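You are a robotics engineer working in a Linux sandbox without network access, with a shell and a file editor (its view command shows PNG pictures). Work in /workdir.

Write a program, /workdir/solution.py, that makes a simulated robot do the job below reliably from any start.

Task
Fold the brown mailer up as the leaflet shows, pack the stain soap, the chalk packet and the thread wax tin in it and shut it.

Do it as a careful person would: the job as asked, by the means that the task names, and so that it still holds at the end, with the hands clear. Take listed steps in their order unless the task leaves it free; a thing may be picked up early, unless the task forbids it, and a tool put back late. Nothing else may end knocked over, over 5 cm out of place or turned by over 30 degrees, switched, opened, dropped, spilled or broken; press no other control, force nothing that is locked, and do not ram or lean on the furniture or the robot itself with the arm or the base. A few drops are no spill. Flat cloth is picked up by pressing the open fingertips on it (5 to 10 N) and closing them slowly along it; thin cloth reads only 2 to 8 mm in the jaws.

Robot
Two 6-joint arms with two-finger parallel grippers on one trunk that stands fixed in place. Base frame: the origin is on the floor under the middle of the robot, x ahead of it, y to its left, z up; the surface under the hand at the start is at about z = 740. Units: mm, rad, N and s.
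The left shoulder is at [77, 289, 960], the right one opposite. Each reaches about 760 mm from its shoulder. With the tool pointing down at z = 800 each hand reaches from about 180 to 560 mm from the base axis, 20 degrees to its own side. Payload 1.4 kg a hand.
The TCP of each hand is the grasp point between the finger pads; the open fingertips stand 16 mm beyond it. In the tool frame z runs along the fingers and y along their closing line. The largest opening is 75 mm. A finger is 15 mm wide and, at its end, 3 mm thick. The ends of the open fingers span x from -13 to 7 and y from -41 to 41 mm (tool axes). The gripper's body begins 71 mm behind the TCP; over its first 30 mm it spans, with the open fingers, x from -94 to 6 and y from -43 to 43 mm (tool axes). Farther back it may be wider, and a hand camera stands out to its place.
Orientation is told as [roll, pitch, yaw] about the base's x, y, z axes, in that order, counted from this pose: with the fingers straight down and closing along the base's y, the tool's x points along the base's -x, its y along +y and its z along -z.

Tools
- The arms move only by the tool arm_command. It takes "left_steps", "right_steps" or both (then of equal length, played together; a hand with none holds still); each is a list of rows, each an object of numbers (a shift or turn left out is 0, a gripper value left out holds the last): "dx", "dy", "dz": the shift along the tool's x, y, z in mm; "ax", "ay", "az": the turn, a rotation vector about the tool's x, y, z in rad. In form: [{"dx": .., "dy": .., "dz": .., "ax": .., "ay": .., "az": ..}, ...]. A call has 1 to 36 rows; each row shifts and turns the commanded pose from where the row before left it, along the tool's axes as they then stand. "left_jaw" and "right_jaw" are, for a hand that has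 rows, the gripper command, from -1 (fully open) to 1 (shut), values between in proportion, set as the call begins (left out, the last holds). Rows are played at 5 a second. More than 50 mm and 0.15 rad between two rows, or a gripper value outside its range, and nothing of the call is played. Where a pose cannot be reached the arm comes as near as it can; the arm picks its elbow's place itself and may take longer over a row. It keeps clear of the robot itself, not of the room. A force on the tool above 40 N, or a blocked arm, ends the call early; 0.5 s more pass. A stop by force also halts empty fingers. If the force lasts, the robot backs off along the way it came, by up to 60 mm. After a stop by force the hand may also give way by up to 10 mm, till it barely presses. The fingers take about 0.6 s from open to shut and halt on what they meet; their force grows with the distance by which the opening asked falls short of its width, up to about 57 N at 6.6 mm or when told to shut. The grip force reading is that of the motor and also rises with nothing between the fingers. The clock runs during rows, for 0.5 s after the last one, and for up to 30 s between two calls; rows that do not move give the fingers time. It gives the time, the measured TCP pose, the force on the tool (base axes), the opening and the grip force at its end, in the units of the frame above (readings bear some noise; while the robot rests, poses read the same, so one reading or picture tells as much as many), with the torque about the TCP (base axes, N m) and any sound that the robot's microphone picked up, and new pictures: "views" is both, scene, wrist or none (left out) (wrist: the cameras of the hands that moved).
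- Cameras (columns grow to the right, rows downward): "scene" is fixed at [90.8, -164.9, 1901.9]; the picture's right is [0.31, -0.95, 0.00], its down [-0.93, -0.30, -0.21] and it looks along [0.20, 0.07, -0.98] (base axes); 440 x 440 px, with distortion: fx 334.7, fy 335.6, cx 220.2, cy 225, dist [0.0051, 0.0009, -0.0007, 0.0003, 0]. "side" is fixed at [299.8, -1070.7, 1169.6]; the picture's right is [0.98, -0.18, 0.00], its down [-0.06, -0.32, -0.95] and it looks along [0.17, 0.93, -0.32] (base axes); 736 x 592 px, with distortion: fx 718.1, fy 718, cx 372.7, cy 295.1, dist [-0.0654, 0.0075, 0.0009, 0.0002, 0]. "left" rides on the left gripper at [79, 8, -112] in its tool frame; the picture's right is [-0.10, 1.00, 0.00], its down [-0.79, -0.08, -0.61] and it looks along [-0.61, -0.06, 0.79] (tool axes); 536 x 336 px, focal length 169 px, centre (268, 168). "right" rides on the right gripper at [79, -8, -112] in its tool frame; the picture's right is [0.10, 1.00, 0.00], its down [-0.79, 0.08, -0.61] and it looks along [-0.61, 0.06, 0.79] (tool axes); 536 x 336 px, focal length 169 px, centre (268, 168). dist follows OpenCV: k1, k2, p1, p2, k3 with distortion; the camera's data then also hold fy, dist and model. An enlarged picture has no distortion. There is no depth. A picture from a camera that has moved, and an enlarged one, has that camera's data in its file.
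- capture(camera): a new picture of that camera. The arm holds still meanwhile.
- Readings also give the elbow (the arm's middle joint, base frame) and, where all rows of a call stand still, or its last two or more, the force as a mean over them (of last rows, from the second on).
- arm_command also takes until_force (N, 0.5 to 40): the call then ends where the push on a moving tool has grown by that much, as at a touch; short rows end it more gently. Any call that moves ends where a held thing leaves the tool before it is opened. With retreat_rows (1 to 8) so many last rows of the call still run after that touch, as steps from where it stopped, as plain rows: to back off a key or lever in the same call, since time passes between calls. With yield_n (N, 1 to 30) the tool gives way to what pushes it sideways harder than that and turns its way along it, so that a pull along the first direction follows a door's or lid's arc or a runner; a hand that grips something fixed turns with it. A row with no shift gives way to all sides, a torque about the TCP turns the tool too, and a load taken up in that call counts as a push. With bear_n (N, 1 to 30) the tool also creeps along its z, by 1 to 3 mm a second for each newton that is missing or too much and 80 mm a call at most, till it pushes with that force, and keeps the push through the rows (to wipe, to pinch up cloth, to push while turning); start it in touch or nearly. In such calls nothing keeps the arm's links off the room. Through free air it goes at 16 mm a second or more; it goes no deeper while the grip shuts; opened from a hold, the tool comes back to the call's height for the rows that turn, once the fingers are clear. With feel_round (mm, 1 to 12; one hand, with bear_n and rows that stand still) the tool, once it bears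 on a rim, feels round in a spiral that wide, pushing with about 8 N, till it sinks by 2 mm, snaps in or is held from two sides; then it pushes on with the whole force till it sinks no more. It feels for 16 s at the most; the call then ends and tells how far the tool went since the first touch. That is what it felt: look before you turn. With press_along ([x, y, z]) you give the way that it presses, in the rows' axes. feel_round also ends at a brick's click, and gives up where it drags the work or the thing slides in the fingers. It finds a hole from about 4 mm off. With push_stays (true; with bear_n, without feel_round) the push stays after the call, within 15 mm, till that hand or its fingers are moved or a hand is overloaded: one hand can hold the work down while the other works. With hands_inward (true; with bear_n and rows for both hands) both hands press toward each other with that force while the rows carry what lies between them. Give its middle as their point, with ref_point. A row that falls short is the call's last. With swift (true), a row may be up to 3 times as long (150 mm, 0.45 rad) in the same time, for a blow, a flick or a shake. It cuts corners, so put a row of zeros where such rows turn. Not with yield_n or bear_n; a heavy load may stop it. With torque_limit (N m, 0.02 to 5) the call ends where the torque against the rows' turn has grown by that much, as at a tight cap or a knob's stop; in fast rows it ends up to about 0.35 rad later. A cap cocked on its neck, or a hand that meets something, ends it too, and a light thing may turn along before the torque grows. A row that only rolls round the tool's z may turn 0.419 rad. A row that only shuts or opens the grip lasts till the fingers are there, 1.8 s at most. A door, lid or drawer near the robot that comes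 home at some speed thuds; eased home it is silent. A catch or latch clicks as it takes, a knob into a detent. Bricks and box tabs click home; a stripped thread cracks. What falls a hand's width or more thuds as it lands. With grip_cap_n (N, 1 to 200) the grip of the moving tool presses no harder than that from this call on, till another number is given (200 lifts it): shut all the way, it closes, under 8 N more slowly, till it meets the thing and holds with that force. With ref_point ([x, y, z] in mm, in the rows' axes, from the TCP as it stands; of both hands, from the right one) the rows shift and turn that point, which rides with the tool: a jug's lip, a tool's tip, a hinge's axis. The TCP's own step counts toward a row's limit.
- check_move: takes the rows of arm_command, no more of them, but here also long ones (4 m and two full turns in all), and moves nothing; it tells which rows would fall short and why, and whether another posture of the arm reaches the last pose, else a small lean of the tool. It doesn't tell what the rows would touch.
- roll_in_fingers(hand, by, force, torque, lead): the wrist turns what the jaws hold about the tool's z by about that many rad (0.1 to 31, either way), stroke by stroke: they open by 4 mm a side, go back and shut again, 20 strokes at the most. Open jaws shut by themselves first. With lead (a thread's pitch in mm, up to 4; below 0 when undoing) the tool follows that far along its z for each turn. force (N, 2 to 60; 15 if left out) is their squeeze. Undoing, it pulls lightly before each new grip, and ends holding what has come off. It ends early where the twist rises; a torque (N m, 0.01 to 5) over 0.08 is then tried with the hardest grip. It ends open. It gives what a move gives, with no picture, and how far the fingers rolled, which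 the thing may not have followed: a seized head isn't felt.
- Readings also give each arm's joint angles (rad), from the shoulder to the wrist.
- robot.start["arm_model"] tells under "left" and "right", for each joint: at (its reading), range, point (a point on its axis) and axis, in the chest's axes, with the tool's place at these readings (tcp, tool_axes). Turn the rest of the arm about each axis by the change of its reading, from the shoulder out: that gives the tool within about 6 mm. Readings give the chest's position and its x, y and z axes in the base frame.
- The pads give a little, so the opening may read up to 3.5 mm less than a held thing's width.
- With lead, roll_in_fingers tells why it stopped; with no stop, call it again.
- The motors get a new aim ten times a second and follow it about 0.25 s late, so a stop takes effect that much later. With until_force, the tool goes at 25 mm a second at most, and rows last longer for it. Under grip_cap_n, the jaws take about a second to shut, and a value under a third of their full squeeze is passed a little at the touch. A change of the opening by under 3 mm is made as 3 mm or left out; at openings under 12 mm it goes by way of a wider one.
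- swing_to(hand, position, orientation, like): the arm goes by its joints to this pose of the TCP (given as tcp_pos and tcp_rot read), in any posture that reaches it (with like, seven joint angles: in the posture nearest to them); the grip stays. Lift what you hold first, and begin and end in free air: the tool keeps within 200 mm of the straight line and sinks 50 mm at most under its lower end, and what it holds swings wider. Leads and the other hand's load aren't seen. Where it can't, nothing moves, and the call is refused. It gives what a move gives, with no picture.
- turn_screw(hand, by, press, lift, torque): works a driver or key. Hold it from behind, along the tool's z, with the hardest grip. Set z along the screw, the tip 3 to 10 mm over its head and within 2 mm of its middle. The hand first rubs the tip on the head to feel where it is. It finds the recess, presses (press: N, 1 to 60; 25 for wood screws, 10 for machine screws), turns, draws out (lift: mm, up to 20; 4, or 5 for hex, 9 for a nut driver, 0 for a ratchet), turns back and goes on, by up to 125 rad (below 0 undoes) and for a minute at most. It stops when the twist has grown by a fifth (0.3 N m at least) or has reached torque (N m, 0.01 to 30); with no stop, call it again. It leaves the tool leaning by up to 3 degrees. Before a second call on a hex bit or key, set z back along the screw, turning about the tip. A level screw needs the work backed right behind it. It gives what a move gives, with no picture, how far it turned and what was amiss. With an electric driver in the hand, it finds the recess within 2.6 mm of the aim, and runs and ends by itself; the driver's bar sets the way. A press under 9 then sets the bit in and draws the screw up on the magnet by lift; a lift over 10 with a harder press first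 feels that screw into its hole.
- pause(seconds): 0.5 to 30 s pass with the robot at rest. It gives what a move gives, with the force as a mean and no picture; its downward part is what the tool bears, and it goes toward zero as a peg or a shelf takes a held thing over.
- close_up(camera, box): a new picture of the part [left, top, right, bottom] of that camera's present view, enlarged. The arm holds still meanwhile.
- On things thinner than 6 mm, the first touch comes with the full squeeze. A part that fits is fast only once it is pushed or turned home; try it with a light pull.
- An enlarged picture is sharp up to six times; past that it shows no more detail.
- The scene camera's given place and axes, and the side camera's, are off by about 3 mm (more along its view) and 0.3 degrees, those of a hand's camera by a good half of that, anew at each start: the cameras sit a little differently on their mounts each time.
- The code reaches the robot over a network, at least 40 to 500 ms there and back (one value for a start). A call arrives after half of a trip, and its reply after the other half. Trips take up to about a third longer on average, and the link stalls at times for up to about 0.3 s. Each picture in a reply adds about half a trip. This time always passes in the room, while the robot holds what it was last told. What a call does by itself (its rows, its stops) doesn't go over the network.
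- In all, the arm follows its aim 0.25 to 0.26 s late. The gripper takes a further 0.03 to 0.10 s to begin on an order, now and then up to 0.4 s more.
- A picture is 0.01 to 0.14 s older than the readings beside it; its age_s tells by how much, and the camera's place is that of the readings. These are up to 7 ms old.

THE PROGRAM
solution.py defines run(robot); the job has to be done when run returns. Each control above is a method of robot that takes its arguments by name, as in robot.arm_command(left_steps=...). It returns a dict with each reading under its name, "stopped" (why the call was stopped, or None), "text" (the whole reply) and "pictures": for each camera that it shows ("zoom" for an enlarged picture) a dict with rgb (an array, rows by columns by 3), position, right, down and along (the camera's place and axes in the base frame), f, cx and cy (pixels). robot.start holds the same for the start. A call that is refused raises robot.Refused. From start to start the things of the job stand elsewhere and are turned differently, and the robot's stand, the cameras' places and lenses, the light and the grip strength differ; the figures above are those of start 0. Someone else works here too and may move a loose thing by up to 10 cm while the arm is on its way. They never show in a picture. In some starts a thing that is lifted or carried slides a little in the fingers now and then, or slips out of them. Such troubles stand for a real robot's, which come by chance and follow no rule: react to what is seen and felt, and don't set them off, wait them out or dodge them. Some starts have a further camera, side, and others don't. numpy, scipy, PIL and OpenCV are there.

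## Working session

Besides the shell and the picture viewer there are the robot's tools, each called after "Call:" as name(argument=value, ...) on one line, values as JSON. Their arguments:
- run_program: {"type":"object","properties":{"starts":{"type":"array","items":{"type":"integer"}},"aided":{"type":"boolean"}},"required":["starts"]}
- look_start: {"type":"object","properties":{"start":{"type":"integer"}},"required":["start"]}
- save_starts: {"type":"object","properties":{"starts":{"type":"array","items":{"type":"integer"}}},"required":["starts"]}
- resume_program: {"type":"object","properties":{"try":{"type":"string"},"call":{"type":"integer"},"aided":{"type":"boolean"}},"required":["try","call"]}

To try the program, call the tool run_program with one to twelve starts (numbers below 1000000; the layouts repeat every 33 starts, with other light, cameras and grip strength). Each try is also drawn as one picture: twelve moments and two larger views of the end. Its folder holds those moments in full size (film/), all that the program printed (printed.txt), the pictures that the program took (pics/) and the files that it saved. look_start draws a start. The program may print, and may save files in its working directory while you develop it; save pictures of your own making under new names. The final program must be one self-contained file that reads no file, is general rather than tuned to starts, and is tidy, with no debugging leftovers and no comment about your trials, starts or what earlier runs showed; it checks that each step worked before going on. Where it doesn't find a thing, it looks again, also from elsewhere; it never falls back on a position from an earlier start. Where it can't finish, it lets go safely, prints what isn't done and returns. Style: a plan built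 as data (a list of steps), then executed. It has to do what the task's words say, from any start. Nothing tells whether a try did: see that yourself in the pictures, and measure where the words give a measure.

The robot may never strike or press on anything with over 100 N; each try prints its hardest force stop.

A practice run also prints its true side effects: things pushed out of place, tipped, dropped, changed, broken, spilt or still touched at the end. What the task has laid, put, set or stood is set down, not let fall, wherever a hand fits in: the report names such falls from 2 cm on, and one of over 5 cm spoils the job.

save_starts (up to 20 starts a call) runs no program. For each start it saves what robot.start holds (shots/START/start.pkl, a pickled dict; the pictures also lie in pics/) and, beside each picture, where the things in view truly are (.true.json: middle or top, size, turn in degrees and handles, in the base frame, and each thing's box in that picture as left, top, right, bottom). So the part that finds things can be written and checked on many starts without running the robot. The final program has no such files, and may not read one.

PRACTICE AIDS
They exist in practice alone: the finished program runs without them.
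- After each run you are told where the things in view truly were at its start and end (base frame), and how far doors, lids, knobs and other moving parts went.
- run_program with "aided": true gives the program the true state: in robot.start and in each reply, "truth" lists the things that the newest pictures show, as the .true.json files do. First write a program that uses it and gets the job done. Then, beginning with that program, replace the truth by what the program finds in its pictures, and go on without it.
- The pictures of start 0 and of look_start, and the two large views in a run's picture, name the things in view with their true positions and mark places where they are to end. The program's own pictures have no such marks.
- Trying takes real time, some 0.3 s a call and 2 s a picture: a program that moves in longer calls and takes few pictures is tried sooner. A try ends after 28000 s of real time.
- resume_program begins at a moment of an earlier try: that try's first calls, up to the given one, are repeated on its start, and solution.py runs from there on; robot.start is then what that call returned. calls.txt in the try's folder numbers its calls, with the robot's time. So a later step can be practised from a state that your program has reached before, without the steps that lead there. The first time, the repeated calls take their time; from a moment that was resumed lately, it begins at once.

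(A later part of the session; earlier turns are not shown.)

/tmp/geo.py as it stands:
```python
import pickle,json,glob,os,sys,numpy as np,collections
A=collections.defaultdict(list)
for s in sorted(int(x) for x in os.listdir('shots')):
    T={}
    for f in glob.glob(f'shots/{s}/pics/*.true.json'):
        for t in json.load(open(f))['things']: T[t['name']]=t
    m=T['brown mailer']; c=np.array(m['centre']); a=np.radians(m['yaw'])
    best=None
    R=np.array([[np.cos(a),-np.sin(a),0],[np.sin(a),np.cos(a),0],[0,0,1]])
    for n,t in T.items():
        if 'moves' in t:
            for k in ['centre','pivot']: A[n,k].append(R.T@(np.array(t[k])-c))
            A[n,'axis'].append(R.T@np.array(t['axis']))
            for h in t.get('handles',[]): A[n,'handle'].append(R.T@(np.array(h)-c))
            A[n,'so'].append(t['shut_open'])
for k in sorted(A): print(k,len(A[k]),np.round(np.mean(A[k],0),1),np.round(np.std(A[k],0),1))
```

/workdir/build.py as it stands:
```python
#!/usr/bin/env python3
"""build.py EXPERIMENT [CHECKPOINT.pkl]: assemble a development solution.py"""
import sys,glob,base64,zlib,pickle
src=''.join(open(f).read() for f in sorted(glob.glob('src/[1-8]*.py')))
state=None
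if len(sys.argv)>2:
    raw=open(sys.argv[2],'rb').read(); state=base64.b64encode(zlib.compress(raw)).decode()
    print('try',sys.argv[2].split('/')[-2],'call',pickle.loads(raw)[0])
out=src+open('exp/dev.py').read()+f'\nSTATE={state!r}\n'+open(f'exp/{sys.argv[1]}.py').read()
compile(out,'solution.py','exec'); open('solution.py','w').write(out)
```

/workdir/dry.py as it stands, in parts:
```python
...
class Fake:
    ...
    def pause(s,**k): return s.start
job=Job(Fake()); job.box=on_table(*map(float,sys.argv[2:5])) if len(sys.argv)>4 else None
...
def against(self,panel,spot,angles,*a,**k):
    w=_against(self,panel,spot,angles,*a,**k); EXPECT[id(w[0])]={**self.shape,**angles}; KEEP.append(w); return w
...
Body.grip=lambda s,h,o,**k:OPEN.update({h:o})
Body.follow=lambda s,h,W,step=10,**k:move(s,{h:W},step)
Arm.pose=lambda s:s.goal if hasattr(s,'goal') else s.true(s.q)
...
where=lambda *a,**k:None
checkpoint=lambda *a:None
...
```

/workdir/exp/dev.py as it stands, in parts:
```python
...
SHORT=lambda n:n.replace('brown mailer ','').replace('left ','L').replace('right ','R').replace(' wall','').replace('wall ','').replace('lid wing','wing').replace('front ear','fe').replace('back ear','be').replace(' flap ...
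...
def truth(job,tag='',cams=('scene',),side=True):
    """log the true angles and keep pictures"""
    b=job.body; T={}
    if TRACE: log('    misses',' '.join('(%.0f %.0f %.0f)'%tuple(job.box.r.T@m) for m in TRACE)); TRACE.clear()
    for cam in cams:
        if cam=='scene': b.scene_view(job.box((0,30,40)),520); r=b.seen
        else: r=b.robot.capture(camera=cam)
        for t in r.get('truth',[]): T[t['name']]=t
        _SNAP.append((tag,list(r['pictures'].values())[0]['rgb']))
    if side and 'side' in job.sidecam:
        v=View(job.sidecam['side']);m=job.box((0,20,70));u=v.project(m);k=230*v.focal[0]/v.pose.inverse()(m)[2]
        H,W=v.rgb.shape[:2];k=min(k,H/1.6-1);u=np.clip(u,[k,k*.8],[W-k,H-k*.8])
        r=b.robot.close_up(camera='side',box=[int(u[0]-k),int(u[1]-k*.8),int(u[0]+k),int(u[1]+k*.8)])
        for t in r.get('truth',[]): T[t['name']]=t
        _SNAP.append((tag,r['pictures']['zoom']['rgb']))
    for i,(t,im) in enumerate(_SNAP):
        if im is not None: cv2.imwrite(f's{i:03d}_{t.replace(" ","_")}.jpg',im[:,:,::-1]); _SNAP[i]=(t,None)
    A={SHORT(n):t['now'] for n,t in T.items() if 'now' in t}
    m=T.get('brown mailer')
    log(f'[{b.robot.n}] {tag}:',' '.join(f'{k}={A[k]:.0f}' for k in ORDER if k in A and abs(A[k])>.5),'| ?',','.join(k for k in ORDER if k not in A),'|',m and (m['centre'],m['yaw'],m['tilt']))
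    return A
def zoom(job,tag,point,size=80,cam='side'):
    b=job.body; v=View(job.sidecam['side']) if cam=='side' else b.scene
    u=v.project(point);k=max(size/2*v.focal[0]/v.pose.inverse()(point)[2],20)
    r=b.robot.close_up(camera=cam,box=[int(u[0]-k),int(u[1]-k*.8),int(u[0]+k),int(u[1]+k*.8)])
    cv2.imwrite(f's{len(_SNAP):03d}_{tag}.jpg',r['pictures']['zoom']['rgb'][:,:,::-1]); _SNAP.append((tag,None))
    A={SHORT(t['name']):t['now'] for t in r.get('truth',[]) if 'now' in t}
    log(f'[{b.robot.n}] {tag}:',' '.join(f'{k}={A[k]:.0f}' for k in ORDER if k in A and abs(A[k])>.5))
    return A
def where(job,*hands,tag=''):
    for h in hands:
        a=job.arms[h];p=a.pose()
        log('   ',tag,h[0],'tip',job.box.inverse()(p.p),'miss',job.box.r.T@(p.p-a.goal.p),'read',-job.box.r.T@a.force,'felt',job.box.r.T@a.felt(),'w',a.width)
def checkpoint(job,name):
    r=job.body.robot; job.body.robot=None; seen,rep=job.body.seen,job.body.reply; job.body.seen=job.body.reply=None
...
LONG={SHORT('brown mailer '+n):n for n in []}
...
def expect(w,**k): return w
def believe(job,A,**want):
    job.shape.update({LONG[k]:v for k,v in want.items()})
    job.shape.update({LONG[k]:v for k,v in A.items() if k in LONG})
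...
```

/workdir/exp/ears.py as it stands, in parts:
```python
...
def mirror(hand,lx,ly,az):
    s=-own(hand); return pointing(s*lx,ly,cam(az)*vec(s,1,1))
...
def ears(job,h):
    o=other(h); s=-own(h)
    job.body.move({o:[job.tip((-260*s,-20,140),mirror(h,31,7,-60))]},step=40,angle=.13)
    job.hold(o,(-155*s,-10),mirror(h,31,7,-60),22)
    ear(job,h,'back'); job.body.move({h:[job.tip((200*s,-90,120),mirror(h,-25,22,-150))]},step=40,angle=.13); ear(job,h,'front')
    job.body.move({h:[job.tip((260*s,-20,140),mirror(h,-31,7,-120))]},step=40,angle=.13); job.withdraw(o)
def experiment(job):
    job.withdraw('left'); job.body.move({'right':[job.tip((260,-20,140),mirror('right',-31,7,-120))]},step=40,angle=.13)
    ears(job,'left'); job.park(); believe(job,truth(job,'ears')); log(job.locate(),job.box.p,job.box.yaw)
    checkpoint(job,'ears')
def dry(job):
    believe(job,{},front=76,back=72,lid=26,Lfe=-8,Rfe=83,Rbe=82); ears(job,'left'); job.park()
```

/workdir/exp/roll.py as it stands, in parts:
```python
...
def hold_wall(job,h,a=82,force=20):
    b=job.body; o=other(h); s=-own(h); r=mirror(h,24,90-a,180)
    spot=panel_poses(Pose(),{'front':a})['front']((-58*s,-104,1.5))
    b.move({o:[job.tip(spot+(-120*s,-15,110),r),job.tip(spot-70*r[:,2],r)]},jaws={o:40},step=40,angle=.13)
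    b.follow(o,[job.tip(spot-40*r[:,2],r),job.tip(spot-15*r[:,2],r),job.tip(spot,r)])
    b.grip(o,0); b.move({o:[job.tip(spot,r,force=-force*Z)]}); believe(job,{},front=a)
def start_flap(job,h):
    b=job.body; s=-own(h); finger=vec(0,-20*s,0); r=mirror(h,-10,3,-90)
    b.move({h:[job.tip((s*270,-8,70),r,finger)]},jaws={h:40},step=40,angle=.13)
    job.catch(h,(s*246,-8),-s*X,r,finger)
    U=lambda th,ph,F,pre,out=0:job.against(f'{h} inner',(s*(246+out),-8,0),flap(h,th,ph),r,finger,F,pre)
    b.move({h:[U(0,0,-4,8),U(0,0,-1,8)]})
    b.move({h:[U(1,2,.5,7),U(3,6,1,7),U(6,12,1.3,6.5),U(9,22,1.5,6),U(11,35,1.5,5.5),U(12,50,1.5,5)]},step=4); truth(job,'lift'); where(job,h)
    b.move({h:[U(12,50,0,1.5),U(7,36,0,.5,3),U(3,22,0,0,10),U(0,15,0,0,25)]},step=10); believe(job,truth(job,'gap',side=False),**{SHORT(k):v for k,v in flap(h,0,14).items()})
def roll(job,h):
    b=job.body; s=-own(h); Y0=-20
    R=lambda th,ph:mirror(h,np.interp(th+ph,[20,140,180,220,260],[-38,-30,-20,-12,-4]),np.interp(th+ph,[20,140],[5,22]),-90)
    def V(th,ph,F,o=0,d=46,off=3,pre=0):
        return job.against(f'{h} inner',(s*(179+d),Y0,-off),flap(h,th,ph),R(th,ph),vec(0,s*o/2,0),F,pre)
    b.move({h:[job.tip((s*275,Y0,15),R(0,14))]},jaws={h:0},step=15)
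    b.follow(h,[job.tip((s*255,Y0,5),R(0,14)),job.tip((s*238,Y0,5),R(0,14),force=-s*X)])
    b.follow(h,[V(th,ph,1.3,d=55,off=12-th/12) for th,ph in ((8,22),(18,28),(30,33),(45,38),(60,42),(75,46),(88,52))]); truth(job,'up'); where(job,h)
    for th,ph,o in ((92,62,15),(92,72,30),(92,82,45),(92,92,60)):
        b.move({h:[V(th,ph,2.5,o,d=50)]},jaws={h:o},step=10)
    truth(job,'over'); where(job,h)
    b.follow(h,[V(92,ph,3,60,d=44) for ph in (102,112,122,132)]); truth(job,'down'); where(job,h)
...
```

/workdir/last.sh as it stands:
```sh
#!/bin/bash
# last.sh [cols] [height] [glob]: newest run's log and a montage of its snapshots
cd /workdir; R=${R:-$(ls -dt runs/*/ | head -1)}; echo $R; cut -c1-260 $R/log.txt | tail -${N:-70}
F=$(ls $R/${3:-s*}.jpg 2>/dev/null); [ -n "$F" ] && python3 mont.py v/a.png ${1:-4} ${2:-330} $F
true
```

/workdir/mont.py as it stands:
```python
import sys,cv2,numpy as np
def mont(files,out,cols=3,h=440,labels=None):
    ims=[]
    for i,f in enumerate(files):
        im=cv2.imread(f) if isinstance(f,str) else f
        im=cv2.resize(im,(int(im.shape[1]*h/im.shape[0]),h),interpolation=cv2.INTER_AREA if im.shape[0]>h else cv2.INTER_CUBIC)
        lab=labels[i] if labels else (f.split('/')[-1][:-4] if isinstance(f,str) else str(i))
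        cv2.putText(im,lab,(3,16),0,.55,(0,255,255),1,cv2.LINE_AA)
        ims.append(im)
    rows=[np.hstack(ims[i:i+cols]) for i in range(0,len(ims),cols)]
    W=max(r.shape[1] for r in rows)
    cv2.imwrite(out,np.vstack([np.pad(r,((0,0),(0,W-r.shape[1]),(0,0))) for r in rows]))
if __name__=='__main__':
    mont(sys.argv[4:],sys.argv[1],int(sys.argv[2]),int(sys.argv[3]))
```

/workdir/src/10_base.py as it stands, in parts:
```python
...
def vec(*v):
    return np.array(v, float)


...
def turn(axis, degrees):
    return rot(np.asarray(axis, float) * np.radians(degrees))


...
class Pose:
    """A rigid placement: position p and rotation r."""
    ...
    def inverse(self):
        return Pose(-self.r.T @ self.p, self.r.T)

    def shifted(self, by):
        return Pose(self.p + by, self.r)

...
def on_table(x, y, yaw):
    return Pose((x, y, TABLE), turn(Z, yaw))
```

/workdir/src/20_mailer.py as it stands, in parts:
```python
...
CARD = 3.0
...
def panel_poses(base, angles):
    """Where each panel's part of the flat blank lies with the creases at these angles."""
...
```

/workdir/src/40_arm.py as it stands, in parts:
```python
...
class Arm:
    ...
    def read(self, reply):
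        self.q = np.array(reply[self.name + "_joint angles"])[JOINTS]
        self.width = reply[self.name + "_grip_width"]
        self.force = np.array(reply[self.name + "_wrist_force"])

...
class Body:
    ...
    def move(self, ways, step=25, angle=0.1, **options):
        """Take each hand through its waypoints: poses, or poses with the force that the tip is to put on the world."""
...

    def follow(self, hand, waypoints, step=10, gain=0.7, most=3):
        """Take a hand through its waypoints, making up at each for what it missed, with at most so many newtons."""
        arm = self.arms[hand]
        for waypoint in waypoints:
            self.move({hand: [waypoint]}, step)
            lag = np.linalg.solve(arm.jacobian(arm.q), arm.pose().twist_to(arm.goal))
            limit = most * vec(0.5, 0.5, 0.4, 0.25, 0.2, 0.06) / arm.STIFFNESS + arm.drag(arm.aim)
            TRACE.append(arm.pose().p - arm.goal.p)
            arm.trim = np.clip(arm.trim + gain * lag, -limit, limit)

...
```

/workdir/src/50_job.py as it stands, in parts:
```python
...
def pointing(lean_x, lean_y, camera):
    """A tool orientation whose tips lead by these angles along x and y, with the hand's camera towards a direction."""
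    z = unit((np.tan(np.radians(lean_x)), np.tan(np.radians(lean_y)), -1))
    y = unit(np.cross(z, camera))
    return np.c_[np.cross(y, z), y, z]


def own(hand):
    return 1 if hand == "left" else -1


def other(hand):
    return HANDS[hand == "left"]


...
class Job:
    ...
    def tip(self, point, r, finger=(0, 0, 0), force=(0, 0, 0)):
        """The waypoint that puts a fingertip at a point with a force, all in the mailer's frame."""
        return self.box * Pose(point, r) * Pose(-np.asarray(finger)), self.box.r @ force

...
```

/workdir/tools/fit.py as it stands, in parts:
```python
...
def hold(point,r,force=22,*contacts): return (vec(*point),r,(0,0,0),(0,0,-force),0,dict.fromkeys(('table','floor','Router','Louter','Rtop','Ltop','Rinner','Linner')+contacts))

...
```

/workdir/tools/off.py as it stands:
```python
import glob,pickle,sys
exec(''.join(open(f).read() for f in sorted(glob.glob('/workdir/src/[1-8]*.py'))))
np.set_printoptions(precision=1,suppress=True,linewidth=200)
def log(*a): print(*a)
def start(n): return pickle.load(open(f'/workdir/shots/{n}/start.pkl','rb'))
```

View /workdir/v/a.png

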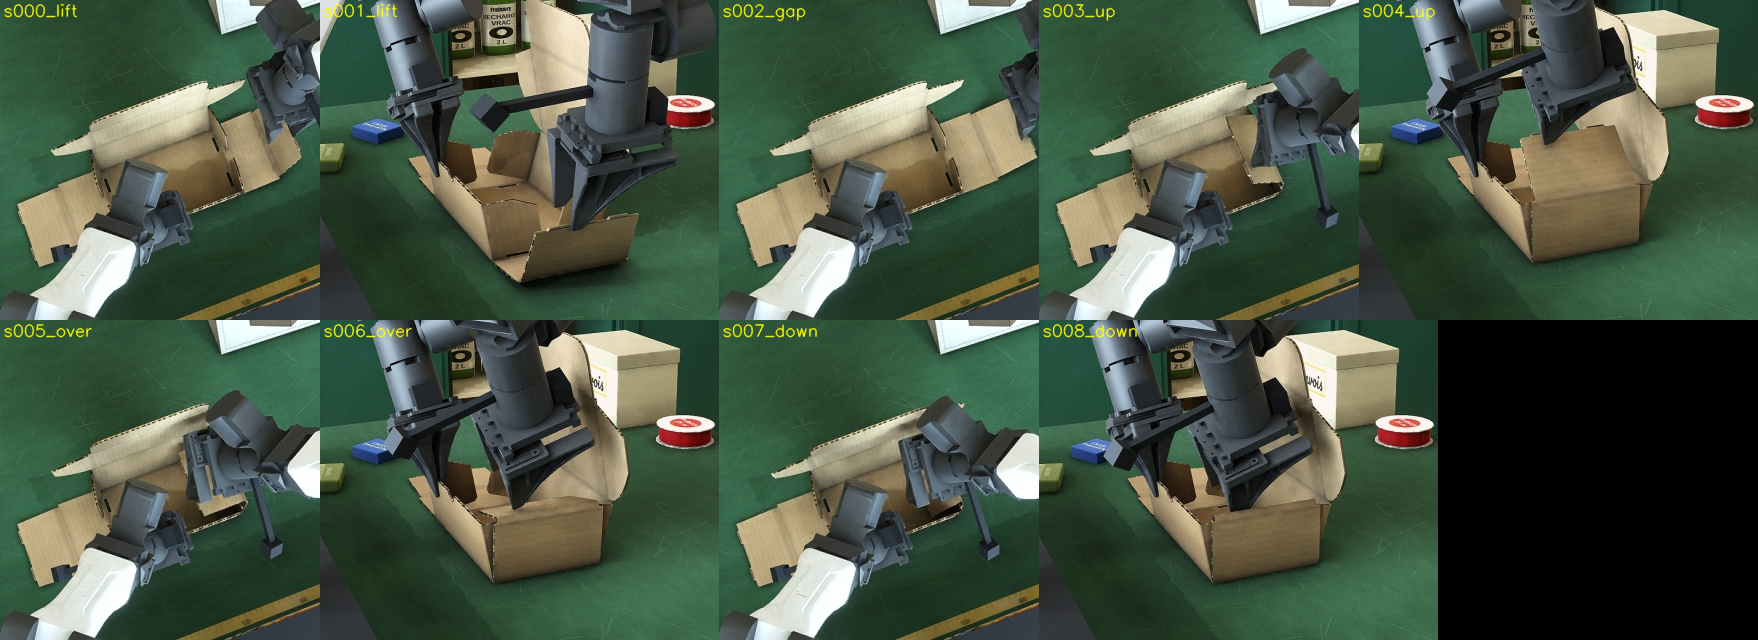

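```bash
cd /workdir && python3 - <<'E'
s=open('exp/dev.py').read()
s=s.replace("""    m=T.get('brown mailer')
""","""    m=T.get('brown mailer')
    if m:
        P={SHORT(n):t for n,t in T.items()}; frame=on_table(*m['centre'][:2],m['yaw'])
        for wall,k in (('back',1),('front',-1)):
            for e,sx in (('L',-1),('R',1)):
                n=e+wall[0]+'e'
                if wall not in A and n in P:
                    c=frame.inverse()(P[n]['centre']); G=np.arange(0,170,.5)
                    A[wall]=G[np.argmin([np.linalg.norm((panel_poses(Pose(),{wall:g,LONG[n]:A[n]})[LONG[n]]((sx*128.7,k*96.6,1.5))-c)[1:]) for g in G])]
        if 'lid' not in A and 'back' in A:
            for e,sx in (('L',-1),('R',1)):
                n=e+'wing'
                if 'lid' not in A and n in P:
                    c=frame.inverse()(P[n]['centre']); G=np.arange(-60,120,.5)
                    A['lid']=G[np.argmin([np.linalg.norm((panel_poses(Pose(),{'back':A['back'],'lid':g,LONG[n]:A[n]})[LONG[n]]((sx*122.2,188.7,1.5))-c)[1:]) for g in G])]
""")
open('exp/dev.py','w').write(s)
s=open('exp/ears.py').read()
a=s.index("def experiment")
s=s[:a]+'''def experiment(job):
    b=job.body; h='right'; o=other(h); s=1; believe(job,truth(job,'start',side=False))
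    job.body.move({o:[job.tip((-260*s,-20,140),mirror(h,31,7,-60))]},step=40,angle=.13)
    job.hold(o,(-155*s,-10),mirror(h,31,7,-60),22)
    name='right back ear';k=1
    T=([-48,-48,-46,-45],[-2,15,32,40],[-80,-105,-130,-150],44,14)
    R=lambda a:mirror(h,*(np.interp(a,[-6,35,80,145],t) for t in T[:3]))
    def U(a,F,off=6):
        pose=panel_poses(Pose(),{**job.shape,name:a})[name]
        return expect(job.tip(pose((s*(100+T[3]),k*(61.5+T[4]),-off)),R(a),force=F*pose.r[:,2]),**{SHORT(name):min(a,150)})
    a0=job.shape.get(name,0); p=U(a0,0,20)
    b.move({h:[p[0].shifted(job.box.r@vec(s*50,0,25))]},jaws={h:0},step=40,angle=.13)
    b.follow(h,[p,U(a0,0,13)]+[U(a0,.3)]+[U(a,1.2) for a in range(10,91,10)]); truth(job,'90',side=False)
    for a in range(100,151,10):
        b.follow(h,[U(a,1.6)]); truth(job,f'a{a}',side=False)
    for a in (150,135,120,100,80):
        b.move({h:[U(a,0)]},step=15); truth(job,f'r{a}',side=False)
    p=U(75,0,22); b.move({h:[p,p[0].shifted(-50*p[0].r[:,2])]},step=15); truth(job,'rel',side=False)
'''
open('exp/ear2.py','w').write(s)
E
./build.py ear2 runs/038_start14/ck_B.pkl
```

```text
try 038_start14 call 115
```

Call:
resume_program(try="038_start14", call=115, aided=true)

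```text
start 14: the program ran to its end; ended at 348 s after 42 calls; force stops 0; side effects: order box left side is still touched; picture: runs/044_start14/film.png
truly, at the start (base frame, mm): brown mailer middle [464.0, -52.0, 741.0], turned 4.0 degrees; stain soap middle [251.0, 278.0, 749.0], turned -108.0 degrees; brown mailer inside top [464.0, -48.0, 743.0], turned 4.0 degrees; chalk packet middle [346.0, 364.0, 748.0], turned -63.0 degrees; thread wax tin middle [315.0, -324.0, 748.0], turned 17.0 degrees; brown mailer left lid wing middle [334.0, 131.0, 741.0], turned to 0.0 degrees (shut 90.0, open 0.0); brown mailer left front ear middle [343.0, -154.0, 741.0], turned to -0.0 degrees (shut 90.0, open 0.0); brown mailer left back ear middle [331.0, 35.0, 741.0], turned to 0.0 degrees (shut 90.0, open 0.0); brown mailer left wall top middle [288.0, -63.0, 741.0], turned to 0.0 degrees (shut 90.0, open 0.0); brown mailer left outer wall middle [326.0, -60.0, 741.0], turned to 0.0 degrees (shut 90.0, open 0.0); brown mailer left inner wall middle [251.0, -65.0, 741.0], turned to 0.0 degrees (shut 90.0, open 0.0); brown mailer lid middle [452.0, 138.0, 741.0], turned to -0.0 degrees (shut 90.0, open 0.0); brown mailer tuck flap middle [446.0, 229.0, 741.0], turned to -0.0 degrees (shut 90.0, open 0.0); brown mailer back wall middle [458.0, 44.0, 741.0], turned to -0.0 degrees (shut 90.0, open 0.0); brown mailer front wall middle [470.0, -147.0, 741.0], turned to 0.0 degrees (shut 90.0, open 0.0); brown mailer right lid wing middle [570.0, 146.0, 741.0], turned to 0.0 degrees (shut 90.0, open 0.0)
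truly, at the end (base frame, mm): brown mailer middle [408.0, -3.0, 742.0], turned -90.0 degrees; stain soap middle [251.0, 278.0, 749.0], turned -108.0 degrees; brown mailer inside top [412.0, -3.0, 743.0], turned -90.0 degrees; chalk packet middle [346.0, 364.0, 748.0], turned -63.0 degrees; thread wax tin middle [315.0, -324.0, 748.0], turned 17.0 degrees; brown mailer left wall top middle [408.0, 173.0, 741.0], turned to 1.4 degrees (shut 90.0, open 0.0); brown mailer left outer wall middle [408.0, 135.0, 741.0], turned to -0.1 degrees (shut 90.0, open 0.0); brown mailer left inner wall middle [408.0, 210.0, 742.0], turned to -0.0 degrees (shut 90.0, open 0.0); brown mailer right wall top middle [408.0, -179.0, 742.0], turned to -0.6 degrees (shut 90.0, open 0.0); brown mailer right inner wall middle [408.0, -216.0, 742.0], turned to 0.5 degrees (shut 90.0, open 0.0); brown mailer right outer wall middle [408.0, -141.0, 742.0], turned to 0.0 degrees (shut 90.0, open 0.0); brown mailer left front ear middle [335.0, 124.0, 773.0], turned to -8.1 degrees (shut 90.0, open 0.0); brown mailer right back ear middle [456.0, -105.0, 782.0], turned to 85.4 degrees (shut 90.0, open 0.0); brown mailer right front ear middle [335.0, -130.0, 773.0], turned to -8.1 degrees (shut 90.0, open 0.0); brown mailer left back ear middle [484.0, 125.0, 772.0], turned to -5.4 degrees (shut 90.0, open 0.0); brown mailer right lid wing middle [490.0, -121.0, 866.0], turned to 0.0 degrees (shut 90.0, open 0.0)
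truly, parts that move: brown mailer left lid wing turns from 90 (shut) to 0 (open) degrees: 0 at the start, 0 to 0 on the way, 0 at the end; brown mailer left front ear turns from 90 (shut) to 0 (open) degrees: -0 at the start, -8.2 to -0 on the way, -8.1 at the end; brown mailer left back ear turns from 90 (shut) to 0 (open) degrees: 0 at the start, -5.4 to 0 on the way, -5.4 at the end; brown mailer left wall top turns from 90 (shut) to 0 (open) degrees: 0 at the start, 0 to 1.4 on the way, 1.4 at the end; brown mailer left outer wall turns from 90 (shut) to 0 (open) degrees: 0 at the start, -0.1 to 0 on the way, -0.1 at the end; brown mailer left inner wall turns from 90 (shut) to 0 (open) degrees: 0 at the start, 0 to 0 on the way, -0 at the end; brown mailer lid turns from 90 (shut) to 0 (open) degrees: -0 at the start, -0 to 26 on the way, 26 at the end; brown mailer tuck flap turns from 90 (shut) to 0 (open) degrees: -0 at the start, -0 to 1.3 on the way, 1.3 at the end
```

```bash
cd /workdir && ./last.sh 7 260
```

```text
runs/044_start14/
[116] start: front=76 back=86 Lfe=-8 Rfe=-8 Rbe=-5 Rtop=-1 lid=28 | ? Lbe,tuck | ([408.0, -3.0, 741.0], -90.0, 0)
    misses (4 -1 0) (3 -3 -8) (2 -1 1) (-3 -5 1) (-5 -1 2) (-0 -3 1) (3 -2 -0) (2 -0 0) (0 -0 -0) (-1 0 1) (1 -6 -2) (-0 2 1)
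[133] 90: front=76 back=88 Lfe=-8 Rfe=-8 Lbe=-5 Rbe=89 Ltop=1 Rtop=-1 lid=25 | ? Lwing,tuck | ([408.0, -3.0, 742.0], -90.0, 0)
    misses (-1 1 1)
[135] a100: front=76 back=86 Lfe=-8 Rfe=-8 Lbe=-5 Rbe=100 Ltop=1 Rtop=-1 lid=28 | ? Lwing,tuck | ([408.0, -3.0, 742.0], -90.0, 0)
    misses (-0 2 4)
[137] a110: front=76 back=85 Lfe=-8 Rfe=-8 Lbe=-5 Rbe=109 Ltop=1 Rtop=-1 lid=26 | ? Rinner,Lwing,tuck | ([408.0, -3.0, 742.0], -90.0, 0)
    misses (-0 3 3)
[139] a120: front=76 back=84 Lfe=-8 Rfe=-8 Lbe=-5 Rbe=119 Ltop=1 Rtop=-1 lid=26 | ? Rinner,Lwing,tuck | ([408.0, -3.0, 742.0], -90.0, 0)
    misses (-0 1 1)
[141] a130: front=76 back=84 Lfe=-8 Rfe=-8 Lbe=-5 Rbe=127 Ltop=1 Rtop=-1 lid=26 | ? Rinner,Lwing,tuck | ([408.0, -3.0, 742.0], -90.0, 0)
    misses (2 0 0)
[143] a140: front=76 back=83 Lfe=-8 Rfe=-8 Lbe=-5 Rbe=136 Ltop=1 Rtop=-1 lid=26 | ? Rinner,Lwing,tuck | ([408.0, -3.0, 742.0], -90.0, 0)
    misses (-1 6 4)
[145] a150: front=76 back=78 Lfe=-8 Rfe=-8 Lbe=-5 Rbe=153 Ltop=1 Rtop=-1 lid=26 | ? Rinner,Lwing,tuck | ([408.0, -3.0, 741.0], -90.0, 0)
[147] r150: front=76 back=78 Lfe=-8 Rfe=-8 Lbe=-5 Rbe=151 Ltop=1 Rtop=-1 lid=26 | ? Rinner,Lwing,tuck | ([408.0, -3.0, 741.0], -90.0, 0)
[149] r135: front=76 back=77 Lfe=-8 Rfe=-8 Lbe=-5 Rbe=117 Ltop=1 Rtop=-1 | ? Rinner,lid,Lwing,Rwing,tuck | ([408.0, -3.0, 742.0], -90.0, 0)
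[151] r120: front=76 back=74 Lfe=-8 Rfe=-8 Lbe=-5 Rbe=103 Ltop=1 Rtop=-1 | ? Rinner,lid,Lwing,Rwing,tuck | ([408.0, -3.0, 742.0], -90.0, 0)
[153] r100: front=76 back=70 Lfe=-8 Rfe=-8 Lbe=-5 Rbe=90 Ltop=1 Rtop=-1 | ? lid,Lwing,Rwing,tuck | ([408.0, -3.0, 742.0], -90.0, 0)
[155] r80: front=76 back=69 Lfe=-8 Rfe=-8 Lbe=-5 Rbe=85 Ltop=1 Rtop=-1 lid=25 | ? Lwing,tuck | ([408.0, -3.0, 742.0], -90.0, 0)
[157] rel: front=76 back=69 Lfe=-8 Rfe=-8 Lbe=-5 Rbe=85 Ltop=1 Rtop=-1 lid=25 | ? Lwing,tuck | ([408.0, -3.0, 742.0], -90.0, 0)
```

```bash
cd /workdir && cat > exp/t1.py <<'E'
exec_src=None
def cam(az): return turn(Z,az)@X
def mirror(hand,lx,ly,az):
    s=-own(hand); return pointing(s*lx,ly,cam(az)*vec(s,1,1))
def experiment(job):
    b=job.body; h='right'; believe(job,truth(job,'start',side=False))
    r=mirror(h,-22,28,-170)
    def P(a,F,up=0):
        p=panel_poses(Pose(),{**job.shape,'back':a})['right back ear']((143,61.5+59+up,1.5))
        return job.tip(p,r,force=-F*Z)
    b.move({h:[job.tip((190,-20,130),r),P(73,0,35)]},jaws={h:0},step=40,angle=.13)
    b.follow(h,[P(73,0,20),P(73,0,10)]); truth(job,'above')
    b.move({h:[P(73,0,0),P(80,2),P(88,3),P(93,5)]},step=5); truth(job,'press'); where(job,h)
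    b.move({h:[P(88,0,30)]}); truth(job,'rel',side=False)
    b.robot.pause(seconds=10); truth(job,'rel10',side=False)
def dry(job):
    believe(job,{},front=77,back=73,lid=26,Lfe=85,Rfe=88,Rbe=88,Lbe=80); experiment(job)
E
./dry.py t1 408 -3 -90 && ./build.py t1 runs/042_start14/ck_ears.pkl
```

```text
-- start
          r arms 404 body 114 J 17 | 
          r arms 405 body 114 J 23 | r:f-/Rbe=8
-- above
          r arms 408 body 114 J 22 | r:f+/Rbe=0 r:f-/Rbe=0
-- press
          r arms 401 body 114 J 22 | r:f+/Rbe=7 r:f-/Rbe=7
-- rel
-- rel10
try 042_start14 call 231
```

Call:
resume_program(try="042_start14", call=231, aided=true)

```text
start 14: the program ran to its end; ended at 475 s after 13 calls; force stops 0; side effects: none; picture: runs/045_start14/film.png
truly, at the start (base frame, mm): brown mailer middle [464.0, -52.0, 741.0], turned 4.0 degrees; stain soap middle [251.0, 278.0, 749.0], turned -108.0 degrees; brown mailer inside top [464.0, -48.0, 743.0], turned 4.0 degrees; chalk packet middle [346.0, 364.0, 748.0], turned -63.0 degrees; thread wax tin middle [315.0, -324.0, 748.0], turned 17.0 degrees; brown mailer left lid wing middle [334.0, 131.0, 741.0], turned to 0.0 degrees (shut 90.0, open 0.0); brown mailer left front ear middle [343.0, -154.0, 741.0], turned to -0.0 degrees (shut 90.0, open 0.0); brown mailer left back ear middle [331.0, 35.0, 741.0], turned to 0.0 degrees (shut 90.0, open 0.0); brown mailer left wall top middle [288.0, -63.0, 741.0], turned to 0.0 degrees (shut 90.0, open 0.0); brown mailer left outer wall middle [326.0, -60.0, 741.0], turned to 0.0 degrees (shut 90.0, open 0.0); brown mailer left inner wall middle [251.0, -65.0, 741.0], turned to 0.0 degrees (shut 90.0, open 0.0); brown mailer lid middle [452.0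, 138.0, 741.0], turned to -0.0 degrees (shut 90.0, open 0.0); brown mailer tuck flap middle [446.0, 229.0, 741.0], turned to -0.0 degrees (shut 90.0, open 0.0); brown mailer back wall middle [458.0, 44.0, 741.0], turned to -0.0 degrees (shut 90.0, open 0.0); brown mailer front wall middle [470.0, -147.0, 741.0], turned to 0.0 degrees (shut 90.0, open 0.0); brown mailer right lid wing middle [570.0, 146.0, 741.0], turned to 0.0 degrees (shut 90.0, open 0.0)
truly, at the end (base frame, mm): brown mailer middle [409.0, -3.0, 741.0], turned -90.0 degrees; stain soap middle [251.0, 278.0, 749.0], turned -108.0 degrees; brown mailer inside top [413.0, -3.0, 743.0], turned -90.0 degrees; chalk packet middle [346.0, 364.0, 748.0], turned -63.0 degrees; thread wax tin middle [315.0, -324.0, 748.0], turned 17.0 degrees; brown mailer right lid wing middle [449.0, -121.0, 866.0], turned to -0.5 degrees (shut 90.0, open 0.0); brown mailer right back ear middle [444.0, -107.0, 775.0], turned to 82.0 degrees (shut 90.0, open 0.0); brown mailer right front ear middle [368.0, -106.0, 780.0], turned to 83.2 degrees (shut 90.0, open 0.0); brown mailer lid middle [449.0, -3.0, 866.0], turned to 24.2 degrees (shut 90.0, open 0.0); brown mailer right outer wall middle [409.0, -141.0, 741.0], turned to -0.0 degrees (shut 90.0, open 0.0); brown mailer right wall top middle [410.0, -179.0, 742.0], turned to 1.2 degrees (shut 90.0, open 0.0); brown mailer back wall middle [471.0, -3.0, 776.0], turned to 88.7 degrees (shut 90.0, open 0.0); brown mailer tuck flap middle [413.0, -3.0, 949.0], turned to 1.1 degrees (shut 90.0, open 0.0); brown mailer right inner wall middle [410.0, -216.0, 743.0], turned to 0.5 degrees (shut 90.0, open 0.0); brown mailer front wall middle [341.0, -3.0, 775.0], turned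 to 78.2 degrees (shut 90.0, open 0.0); brown mailer left back ear middle [444.0, 102.0, 775.0], turned to 79.4 degrees (shut 90.0, open 0.0)
truly, parts that move: brown mailer left lid wing turns from 90 (shut) to 0 (open) degrees: 0 at the start, 0 to 0 on the way, 0 at the end; brown mailer left front ear turns from 90 (shut) to 0 (open) degrees: -0 at the start, -0 to 84.6 on the way, 84.6 at the end; brown mailer left back ear turns from 90 (shut) to 0 (open) degrees: 0 at the start, 0 to 79.4 on the way, 79.4 at the end; brown mailer left wall top turns from 90 (shut) to 0 (open) degrees: 0 at the start, 0 to 1 on the way, 1 at the end; brown mailer left outer wall turns from 90 (shut) to 0 (open) degrees: 0 at the start, 0 to 0 on the way, 0 at the end; brown mailer left inner wall turns from 90 (shut) to 0 (open) degrees: 0 at the start, 0 to 0 on the way, -0 at the end; brown mailer lid turns from 90 (shut) to 0 (open) degrees: -0 at the start, -0 to 24.4 on the way, 24.2 at the end; brown mailer tuck flap turns from 90 (shut) to 0 (open) degrees: -0 at the start, -0 to 1.1 on the way, 1.1 at the end
```

```bash
cd /workdir && ./last.sh 7 260
```

```text
runs/045_start14/
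[232] start: front=78 back=74 Lfe=85 Rfe=83 Rbe=82 Ltop=1 Rtop=1 lid=24 | ? Lbe,tuck | ([409.0, -3.0, 741.0], -90.0, 0)
    misses (4 -1 2) (2 -1 1)
[237] above: front=78 back=73 Rfe=83 Lbe=79 Rbe=82 Rtop=1 lid=24 tuck=1 | ? Lfe,Louter,Ltop,Linner,Lwing | ([409.0, -3.0, 741.0], -90.0, 0)
[240] press: front=78 back=92 Rfe=83 Lbe=79 Rbe=84 Rtop=1 lid=24 tuck=1 | ? Lfe,Louter,Ltop,Linner,Lwing | ([409.0, -3.0, 741.0], -90.0, 0)
     r tip [105.5  18.   59.7] miss [-0.7  2.1  1.5] read [-0.5 -3.4 -3.9] felt [-0.8  0.4 -6.3] w 0.0
[242] rel: front=78 back=89 Rfe=83 Lbe=79 Rbe=82 Rtop=1 lid=24 tuck=1 | ? Lfe,Louter,Ltop,Linner,Lwing | ([409.0, -3.0, 741.0], -90.0, 0)
[244] rel10: front=78 back=89 Rfe=83 Lbe=79 Rbe=82 Rtop=1 lid=24 tuck=1 | ? Lfe,Louter,Ltop,Linner,Lwing | ([409.0, -3.0, 741.0], -90.0, 0)
```

```bash
cd /workdir && python3 - <<'E'
s=open('exp/roll.py').read()
a=s.index("    for th,ph,o in ((92,62,15)"); 
s=s[:a]+'''    def G(x,z,o,lean,F): return job.tip((s*x,Y0,z),mirror(h,lean,22,-90),vec(0,s*o/2,0),(0,0,-F))
    for o in (24,48,68): b.move({h:[G(64,117,o,-28,1)]},jaws={h:o},step=10)
    for x,z,o,lean,F in ((57,103,66,-25,2),(52,88,64,-23,3),(51,73,61,-20,3),(53,58,57,-16,3),(58,46,50,-12,3),(66,36,41,-8,2),(76,30,31,-4,2)):
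        b.follow(h,[G(x,z,o,lean,F)],jaws={h:o})
        if z in (73,46,30): truth(job,f'z{z}'); where(job,h)
    b.move({h:[G(100,30,0,0,4)]},jaws={h:0},rest=3); truth(job,'squeeze'); where(job,h)
    b.move({h:[G(100,30,0,0,0)]},jaws={h:40},rest=3); truth(job,'open')
    b.move({h:[job.tip((s*100,Y0-25,100),mirror(h,0,22,-90))]})
def lid_back(job,to=-35):
    b=job.body; h='left'; r=mirror(h,-22,28,-170); a0=job.shape['back']
    def P(a,F,up=0):
        p=panel_poses(Pose(),{**job.shape,'back':a})['left back ear']((-145,61.5+57+up,1.5))
        return job.tip(p,r,force=-F*Z)
    b.move({h:[job.tip((-190,-20,130),r),P(a0,0,35)]},jaws={h:0},step=40,angle=.13)
    b.follow(h,[P(a0,0,20),P(a0,0,10)])
    b.move({h:[P(a0,0,0),P((a0+90)/2,2),P(91,4),P(92,14)]},step=5); believe(job,truth(job,'press',side=False),back=90); where(job,h)
    h='right'; R=lambda a:pointing(-20,np.interp(a,[-50,25],[50,62]),-Y)
    def U(a,F,off=3): return job.against('lid',(40,240,CARD+off),{'lid':a},R(a),(0,0,0),-F)
    a0=job.shape['lid']
    b.move({h:[job.tip((170,-60,170),R(a0)),U(a0,0,45)]},jaws={h:0},step=40,angle=.13)
    b.follow(h,[U(a0,0,15)]+[U(a,1.3) for a in range(15,to-1,-10)],step=15); truth(job,'lid'); where(job,h,'left')
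    b.move({h:[U(a,0,8) for a in range(to,16,10)]+[U(20,0,30),job.tip((170,-60,170),R(a0))]},step=20); believe(job,truth(job,'lidrel',side=False),lid=-5)
    b.move({'left':[P(90,0),P(90,0,25),job.tip((-190,-20,130),r)]}); believe(job,truth(job,'free',side=False))
def experiment(job):
    believe(job,truth(job,'start',side=False)); lid_back(job); checkpoint(job,'lid')
    hold_wall(job,'right',88); where(job,'left'); start_flap(job,'right'); checkpoint(job,'gap'); roll(job,'right'); checkpoint(job,'rolled')
def dry(job):
    believe(job,{},front=77,back=73,lid=24,Lfe=85,Rfe=88,Rbe=88,Lbe=80); experiment(job)
'''
open('exp/roll.py','w').write(s)
s=open('src/40_arm.py').read()
s=s.replace("step=10, gain=0.7, most=3):","step=10, gain=0.7, most=3, **options):").replace("self.move({hand: [waypoint]}, step)","self.move({hand: [waypoint]}, step, **options)")
open('src/40_arm.py','w').write(s)
s=open('dry.py').read()
s=s.replace("lambda s,h,W,step=10,**k:move(s,{h:W},step)","lambda s,h,W,step=10,jaws=None,**k:move(s,{h:W},step,jaws=jaws)")
open('dry.py','w').write(s)
E
./dry.py roll 408 -3 -90 && ./build.py roll runs/042_start14/ck_ears.pkl
```

```text
-- start
          l arms 404 body 114 J 17 | 
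          l arms 406 body 114 J 23 | l:f+/Lbe=7 l:f-/Lbe=8
          l arms 408 body 114 J 22 | l:f+/Lbe=0 l:f-/Lbe=0
-- press
          r arms 75 body 23 J 12 | l:f+/Lbe=0 l:f-/Lbe=0 l:body/Lwing=6
          r arms 72 body 87 J 35 | l:f+/Lbe=0 l:f-/Lbe=0 l:body/Lwing=6 r:f+/tuck=0 r:f-/tuck=0 r:f+/lid=0 r:f-/lid=0
-- lid
          r arms 73 body 40 J 12 | l:f+/Lbe=0 l:f-/Lbe=0 r:f+/lid=4 r:f-/lid=4 r:f+/tuck=4 r:f-/tuck=4
-- lidrel
          l arms 205 body 40 J 22 | l:f+/Lbe=0 l:f-/Lbe=0
-- free
          l arms 173 body 40 J 37 | 
          l arms 163 body 40 J 57 | l:f-/front=5
          l arms 192 body 40 J 54 | l:f+/front=6 l:f-/front=2
          r arms 160 body 46 J 18 | 
          r arms 209 body 134 J 46 | r:f-/Rinner=7
          r arms 213 body 134 J 58 | r:f+/Rinner=4 r:f-/Rinner=4
          r arms 194 body 134 J 59 | r:f+/Rinner=3 r:f-/Rinner=0
          r arms 180 body 134 J 59 | l:f+/front=0 l:f-/front=0 r:f+/Rinner=3 r:f-/Rinner=0
          r arms 153 body 134 J 45 | l:f+/front=0 l:f-/front=0 r:f+/Rinner=7 r:f-/Rinner=0
-- lift
          r arms 163 body 134 J 44 | l:f+/front=0 l:f-/front=0 r:f-/Rinner=0
-- gap
          r arms 240 body 134 J 50 | 
          r arms 259 body 134 J 49 | r:f+/Rinner=0 r:f-/Rinner=1
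          r arms 71 body 110 J 49 | l:f+/front=0 l:f-/front=0 r:f+/Rinner=0 r:f-/Rinner=2
-- up
          r arms 73 body 109 J 53 | l:f+/front=0 l:f-/front=0 r:f+/Rinner=2 r:f-/Rinner=7
          r arms 73 body 108 J 52 | l:f+/front=0 l:f-/front=0 r:f+/Rinner=2
          r arms 73 body 108 J 51 | l:f+/front=0 l:f-/front=0 r:f+/Rinner=2
          r arms 66 body 105 J 51 | l:f+/front=0 l:f-/front=0 r:f+/Rinner=0
          r arms 61 body 102 J 51 | l:f+/front=0 l:f-/front=0 r:f+/Rinner=0 r:f-/Rfe=7 r:f-/Router=3 r:f-/Rtop=7
          r arms 57 body 101 J 51 | l:f+/front=0 l:f-/front=0 r:f+/Rinner=0 r:f-/Rfe=5 r:f-/Router=1 r:f-/Rtop=8
-- z73
          r arms 58 body 101 J 52 | l:f+/front=0 l:f-/front=0 r:f+/Rinner=0 r:f-/Rfe=4 r:f-/Router=1
          r arms 63 body 100 J 54 | l:f+/front=0 l:f-/front=0 r:f+/Rinner=0 r:f-/Rfe=4 r:f-/Router=1 r:f-/Rtop=7 r:body/Rinner=4
-- z46
          r arms 56 body 102 J 55 | l:f+/front=0 l:f-/front=0 r:f+/Rinner=0 r:f-/Rfe=4 r:f-/Router=1 r:f-/Rtop=5 r:body/Rinner=0
          r arms 46 body 103 J 57 | l:f+/front=0 l:f-/front=0 r:f+/Rinner=0 r:f-/Rfe=4 r:f-/Router=1 r:f-/Rtop=3 r:f-/Rinner=7 r:body/Rinner=0
-- z30
          r arms 41 body 99 J 58 | l:f+/front=0 l:f-/front=0 r:f+/Rfe=0 r:f+/Router=3 r:f+/Rtop=2 r:f+/Rinner=0 r:f-/Rfe=0 r:f-/Router=0 r:f-/Rtop=0 r:f-/Rinner=0 r:body/Rinner=0
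-- squeeze
          r arms 41 body 107 J 59 | l:f+/front=0 l:f-/front=0 r:f+/Rinner=0 r:body/Rinner=0
-- open
          r arms 40 body 82 J 58 | l:f+/front=0 l:f-/front=0 r:f+/Rinner=0
try 042_start14 call 231
```

```bash
cd /workdir && sed -i 's/job.tip((170,-60,170),R(a0))/job.tip((170,-30,170),R(-50))/g; s/\[50,62\]/[48,56]/' exp/roll.py && ./dry.py roll 408 -3 -90 | sed -n 5,10p && ./build.py roll runs/042_start14/ck_ears.pkl
```

```text
-- press
          r arms 78 body 64 J 21 | l:f+/Lbe=0 l:f-/Lbe=0 l:body/Lwing=6
          r arms 76 body 87 J 39 | l:f+/Lbe=0 l:f-/Lbe=0 l:body/Lwing=6 r:f+/tuck=0 r:f-/tuck=0 r:f+/lid=0 r:f-/lid=0
-- lid
          r arms 77 body 71 J 30 | l:f+/Lbe=0 l:f-/Lbe=0 r:f+/lid=3 r:f-/lid=3 r:f+/tuck=0 r:f-/tuck=0
-- lidrel
try 042_start14 call 231
```

Call:
resume_program(try="042_start14", call=231, aided=true)

```text
start 14: the program ran to its end; ended at 561 s after 71 calls; force stops 0; side effects: order box front is still touched; picture: runs/046_start14/film.png
truly, at the start (base frame, mm): brown mailer middle [464.0, -52.0, 741.0], turned 4.0 degrees; stain soap middle [251.0, 278.0, 749.0], turned -108.0 degrees; brown mailer inside top [464.0, -48.0, 743.0], turned 4.0 degrees; chalk packet middle [346.0, 364.0, 748.0], turned -63.0 degrees; thread wax tin middle [315.0, -324.0, 748.0], turned 17.0 degrees; brown mailer left lid wing middle [334.0, 131.0, 741.0], turned to 0.0 degrees (shut 90.0, open 0.0); brown mailer left front ear middle [343.0, -154.0, 741.0], turned to -0.0 degrees (shut 90.0, open 0.0); brown mailer left back ear middle [331.0, 35.0, 741.0], turned to 0.0 degrees (shut 90.0, open 0.0); brown mailer left wall top middle [288.0, -63.0, 741.0], turned to 0.0 degrees (shut 90.0, open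 0.0); brown mailer left outer wall middle [326.0, -60.0, 741.0], turned to 0.0 degrees (shut 90.0, open 0.0); brown mailer left inner wall middle [251.0, -65.0, 741.0], turned to 0.0 degrees (shut 90.0, open 0.0); brown mailer lid middle [452.0, 138.0, 741.0], turned to -0.0 degrees (shut 90.0, open 0.0); brown mailer tuck flap middle [446.0, 229.0, 741.0], turned to -0.0 degrees (shut 90.0, open 0.0); brown mailer back wall middle [458.0, 44.0, 741.0], turned to -0.0 degrees (shut 90.0, open 0.0); brown mailer front wall middle [470.0, -147.0, 741.0], turned to 0.0 degrees (shut 90.0, open 0.0); brown mailer right lid wing middle [570.0, 146.0, 741.0], turned to 0.0 degrees (shut 90.0, open 0.0)
truly, at the end (base frame, mm): brown mailer middle [413.0, -5.0, 742.0], turned -89.0 degrees; stain soap middle [251.0, 278.0, 749.0], turned -108.0 degrees; brown mailer inside top [417.0, -5.0, 743.0], turned -89.0 degrees; chalk packet middle [346.0, 364.0, 748.0], turned -63.0 degrees; thread wax tin middle [315.0, -324.0, 748.0], turned 17.0 degrees; brown mailer left front ear middle [376.0, 97.0, 776.0], turned to 84.5 degrees (shut 90.0, open 0.0); brown mailer right inner wall middle [414.0, -122.0, 818.0], turned to 60.1 degrees (shut 90.0, open 0.0); brown mailer front wall middle [349.0, -6.0, 776.0], turned to 86.8 degrees (shut 90.0, open 0.0); brown mailer right front ear middle [378.0, -108.0, 776.0], turned to 84.4 degrees (shut 90.0, open 0.0); brown mailer right wall top middle [414.0, -152.0, 799.0], turned to 40.2 degrees (shut 90.0, open 0.0); brown mailer right outer wall middle [414.0, -130.0, 769.0], turned to 51.0 degrees (shut 90.0, open 0.0); brown mailer left back ear middle [451.0, 100.0, 778.0], turned to 79.4 degrees (shut 90.0, open 0.0);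 brown mailer left outer wall middle [412.0, 133.0, 742.0], turned to 0.1 degrees (shut 90.0, open 0.0); brown mailer right back ear middle [452.0, -108.0, 778.0], turned to 82.0 degrees (shut 90.0, open 0.0); brown mailer left wall top middle [411.0, 171.0, 742.0], turned to 0.9 degrees (shut 90.0, open 0.0); brown mailer right lid wing middle [499.0, -122.0, 869.0], turned to 0.0 degrees (shut 90.0, open 0.0)
truly, parts that move: brown mailer left lid wing turns from 90 (shut) to 0 (open) degrees: 0 at the start, 0 to 0 on the way, 0 at the end; brown mailer left front ear turns from 90 (shut) to 0 (open) degrees: -0 at the start, -0 to 84.6 on the way, 84.5 at the end; brown mailer left back ear turns from 90 (shut) to 0 (open) degrees: 0 at the start, 0 to 79.5 on the way, 79.4 at the end; brown mailer left wall top turns from 90 (shut) to 0 (open) degrees: 0 at the start, 0 to 1 on the way, 0.9 at the end; brown mailer left outer wall turns from 90 (shut) to 0 (open) degrees: 0 at the start, 0 to 0.1 on the way, 0.1 at the end; brown mailer left inner wall turns from 90 (shut) to 0 (open) degrees: 0 at the start, 0 to 0 on the way, -0 at the end; brown mailer lid turns from 90 (shut) to 0 (open) degrees: -0 at the start, -31.9 to 24.4 on the way, -7.3 at the end; brown mailer tuck flap turns from 90 (shut) to 0 (open) degrees: -0 at the start, -0.9 to 1.1 on the way, -0.9 at the end
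```

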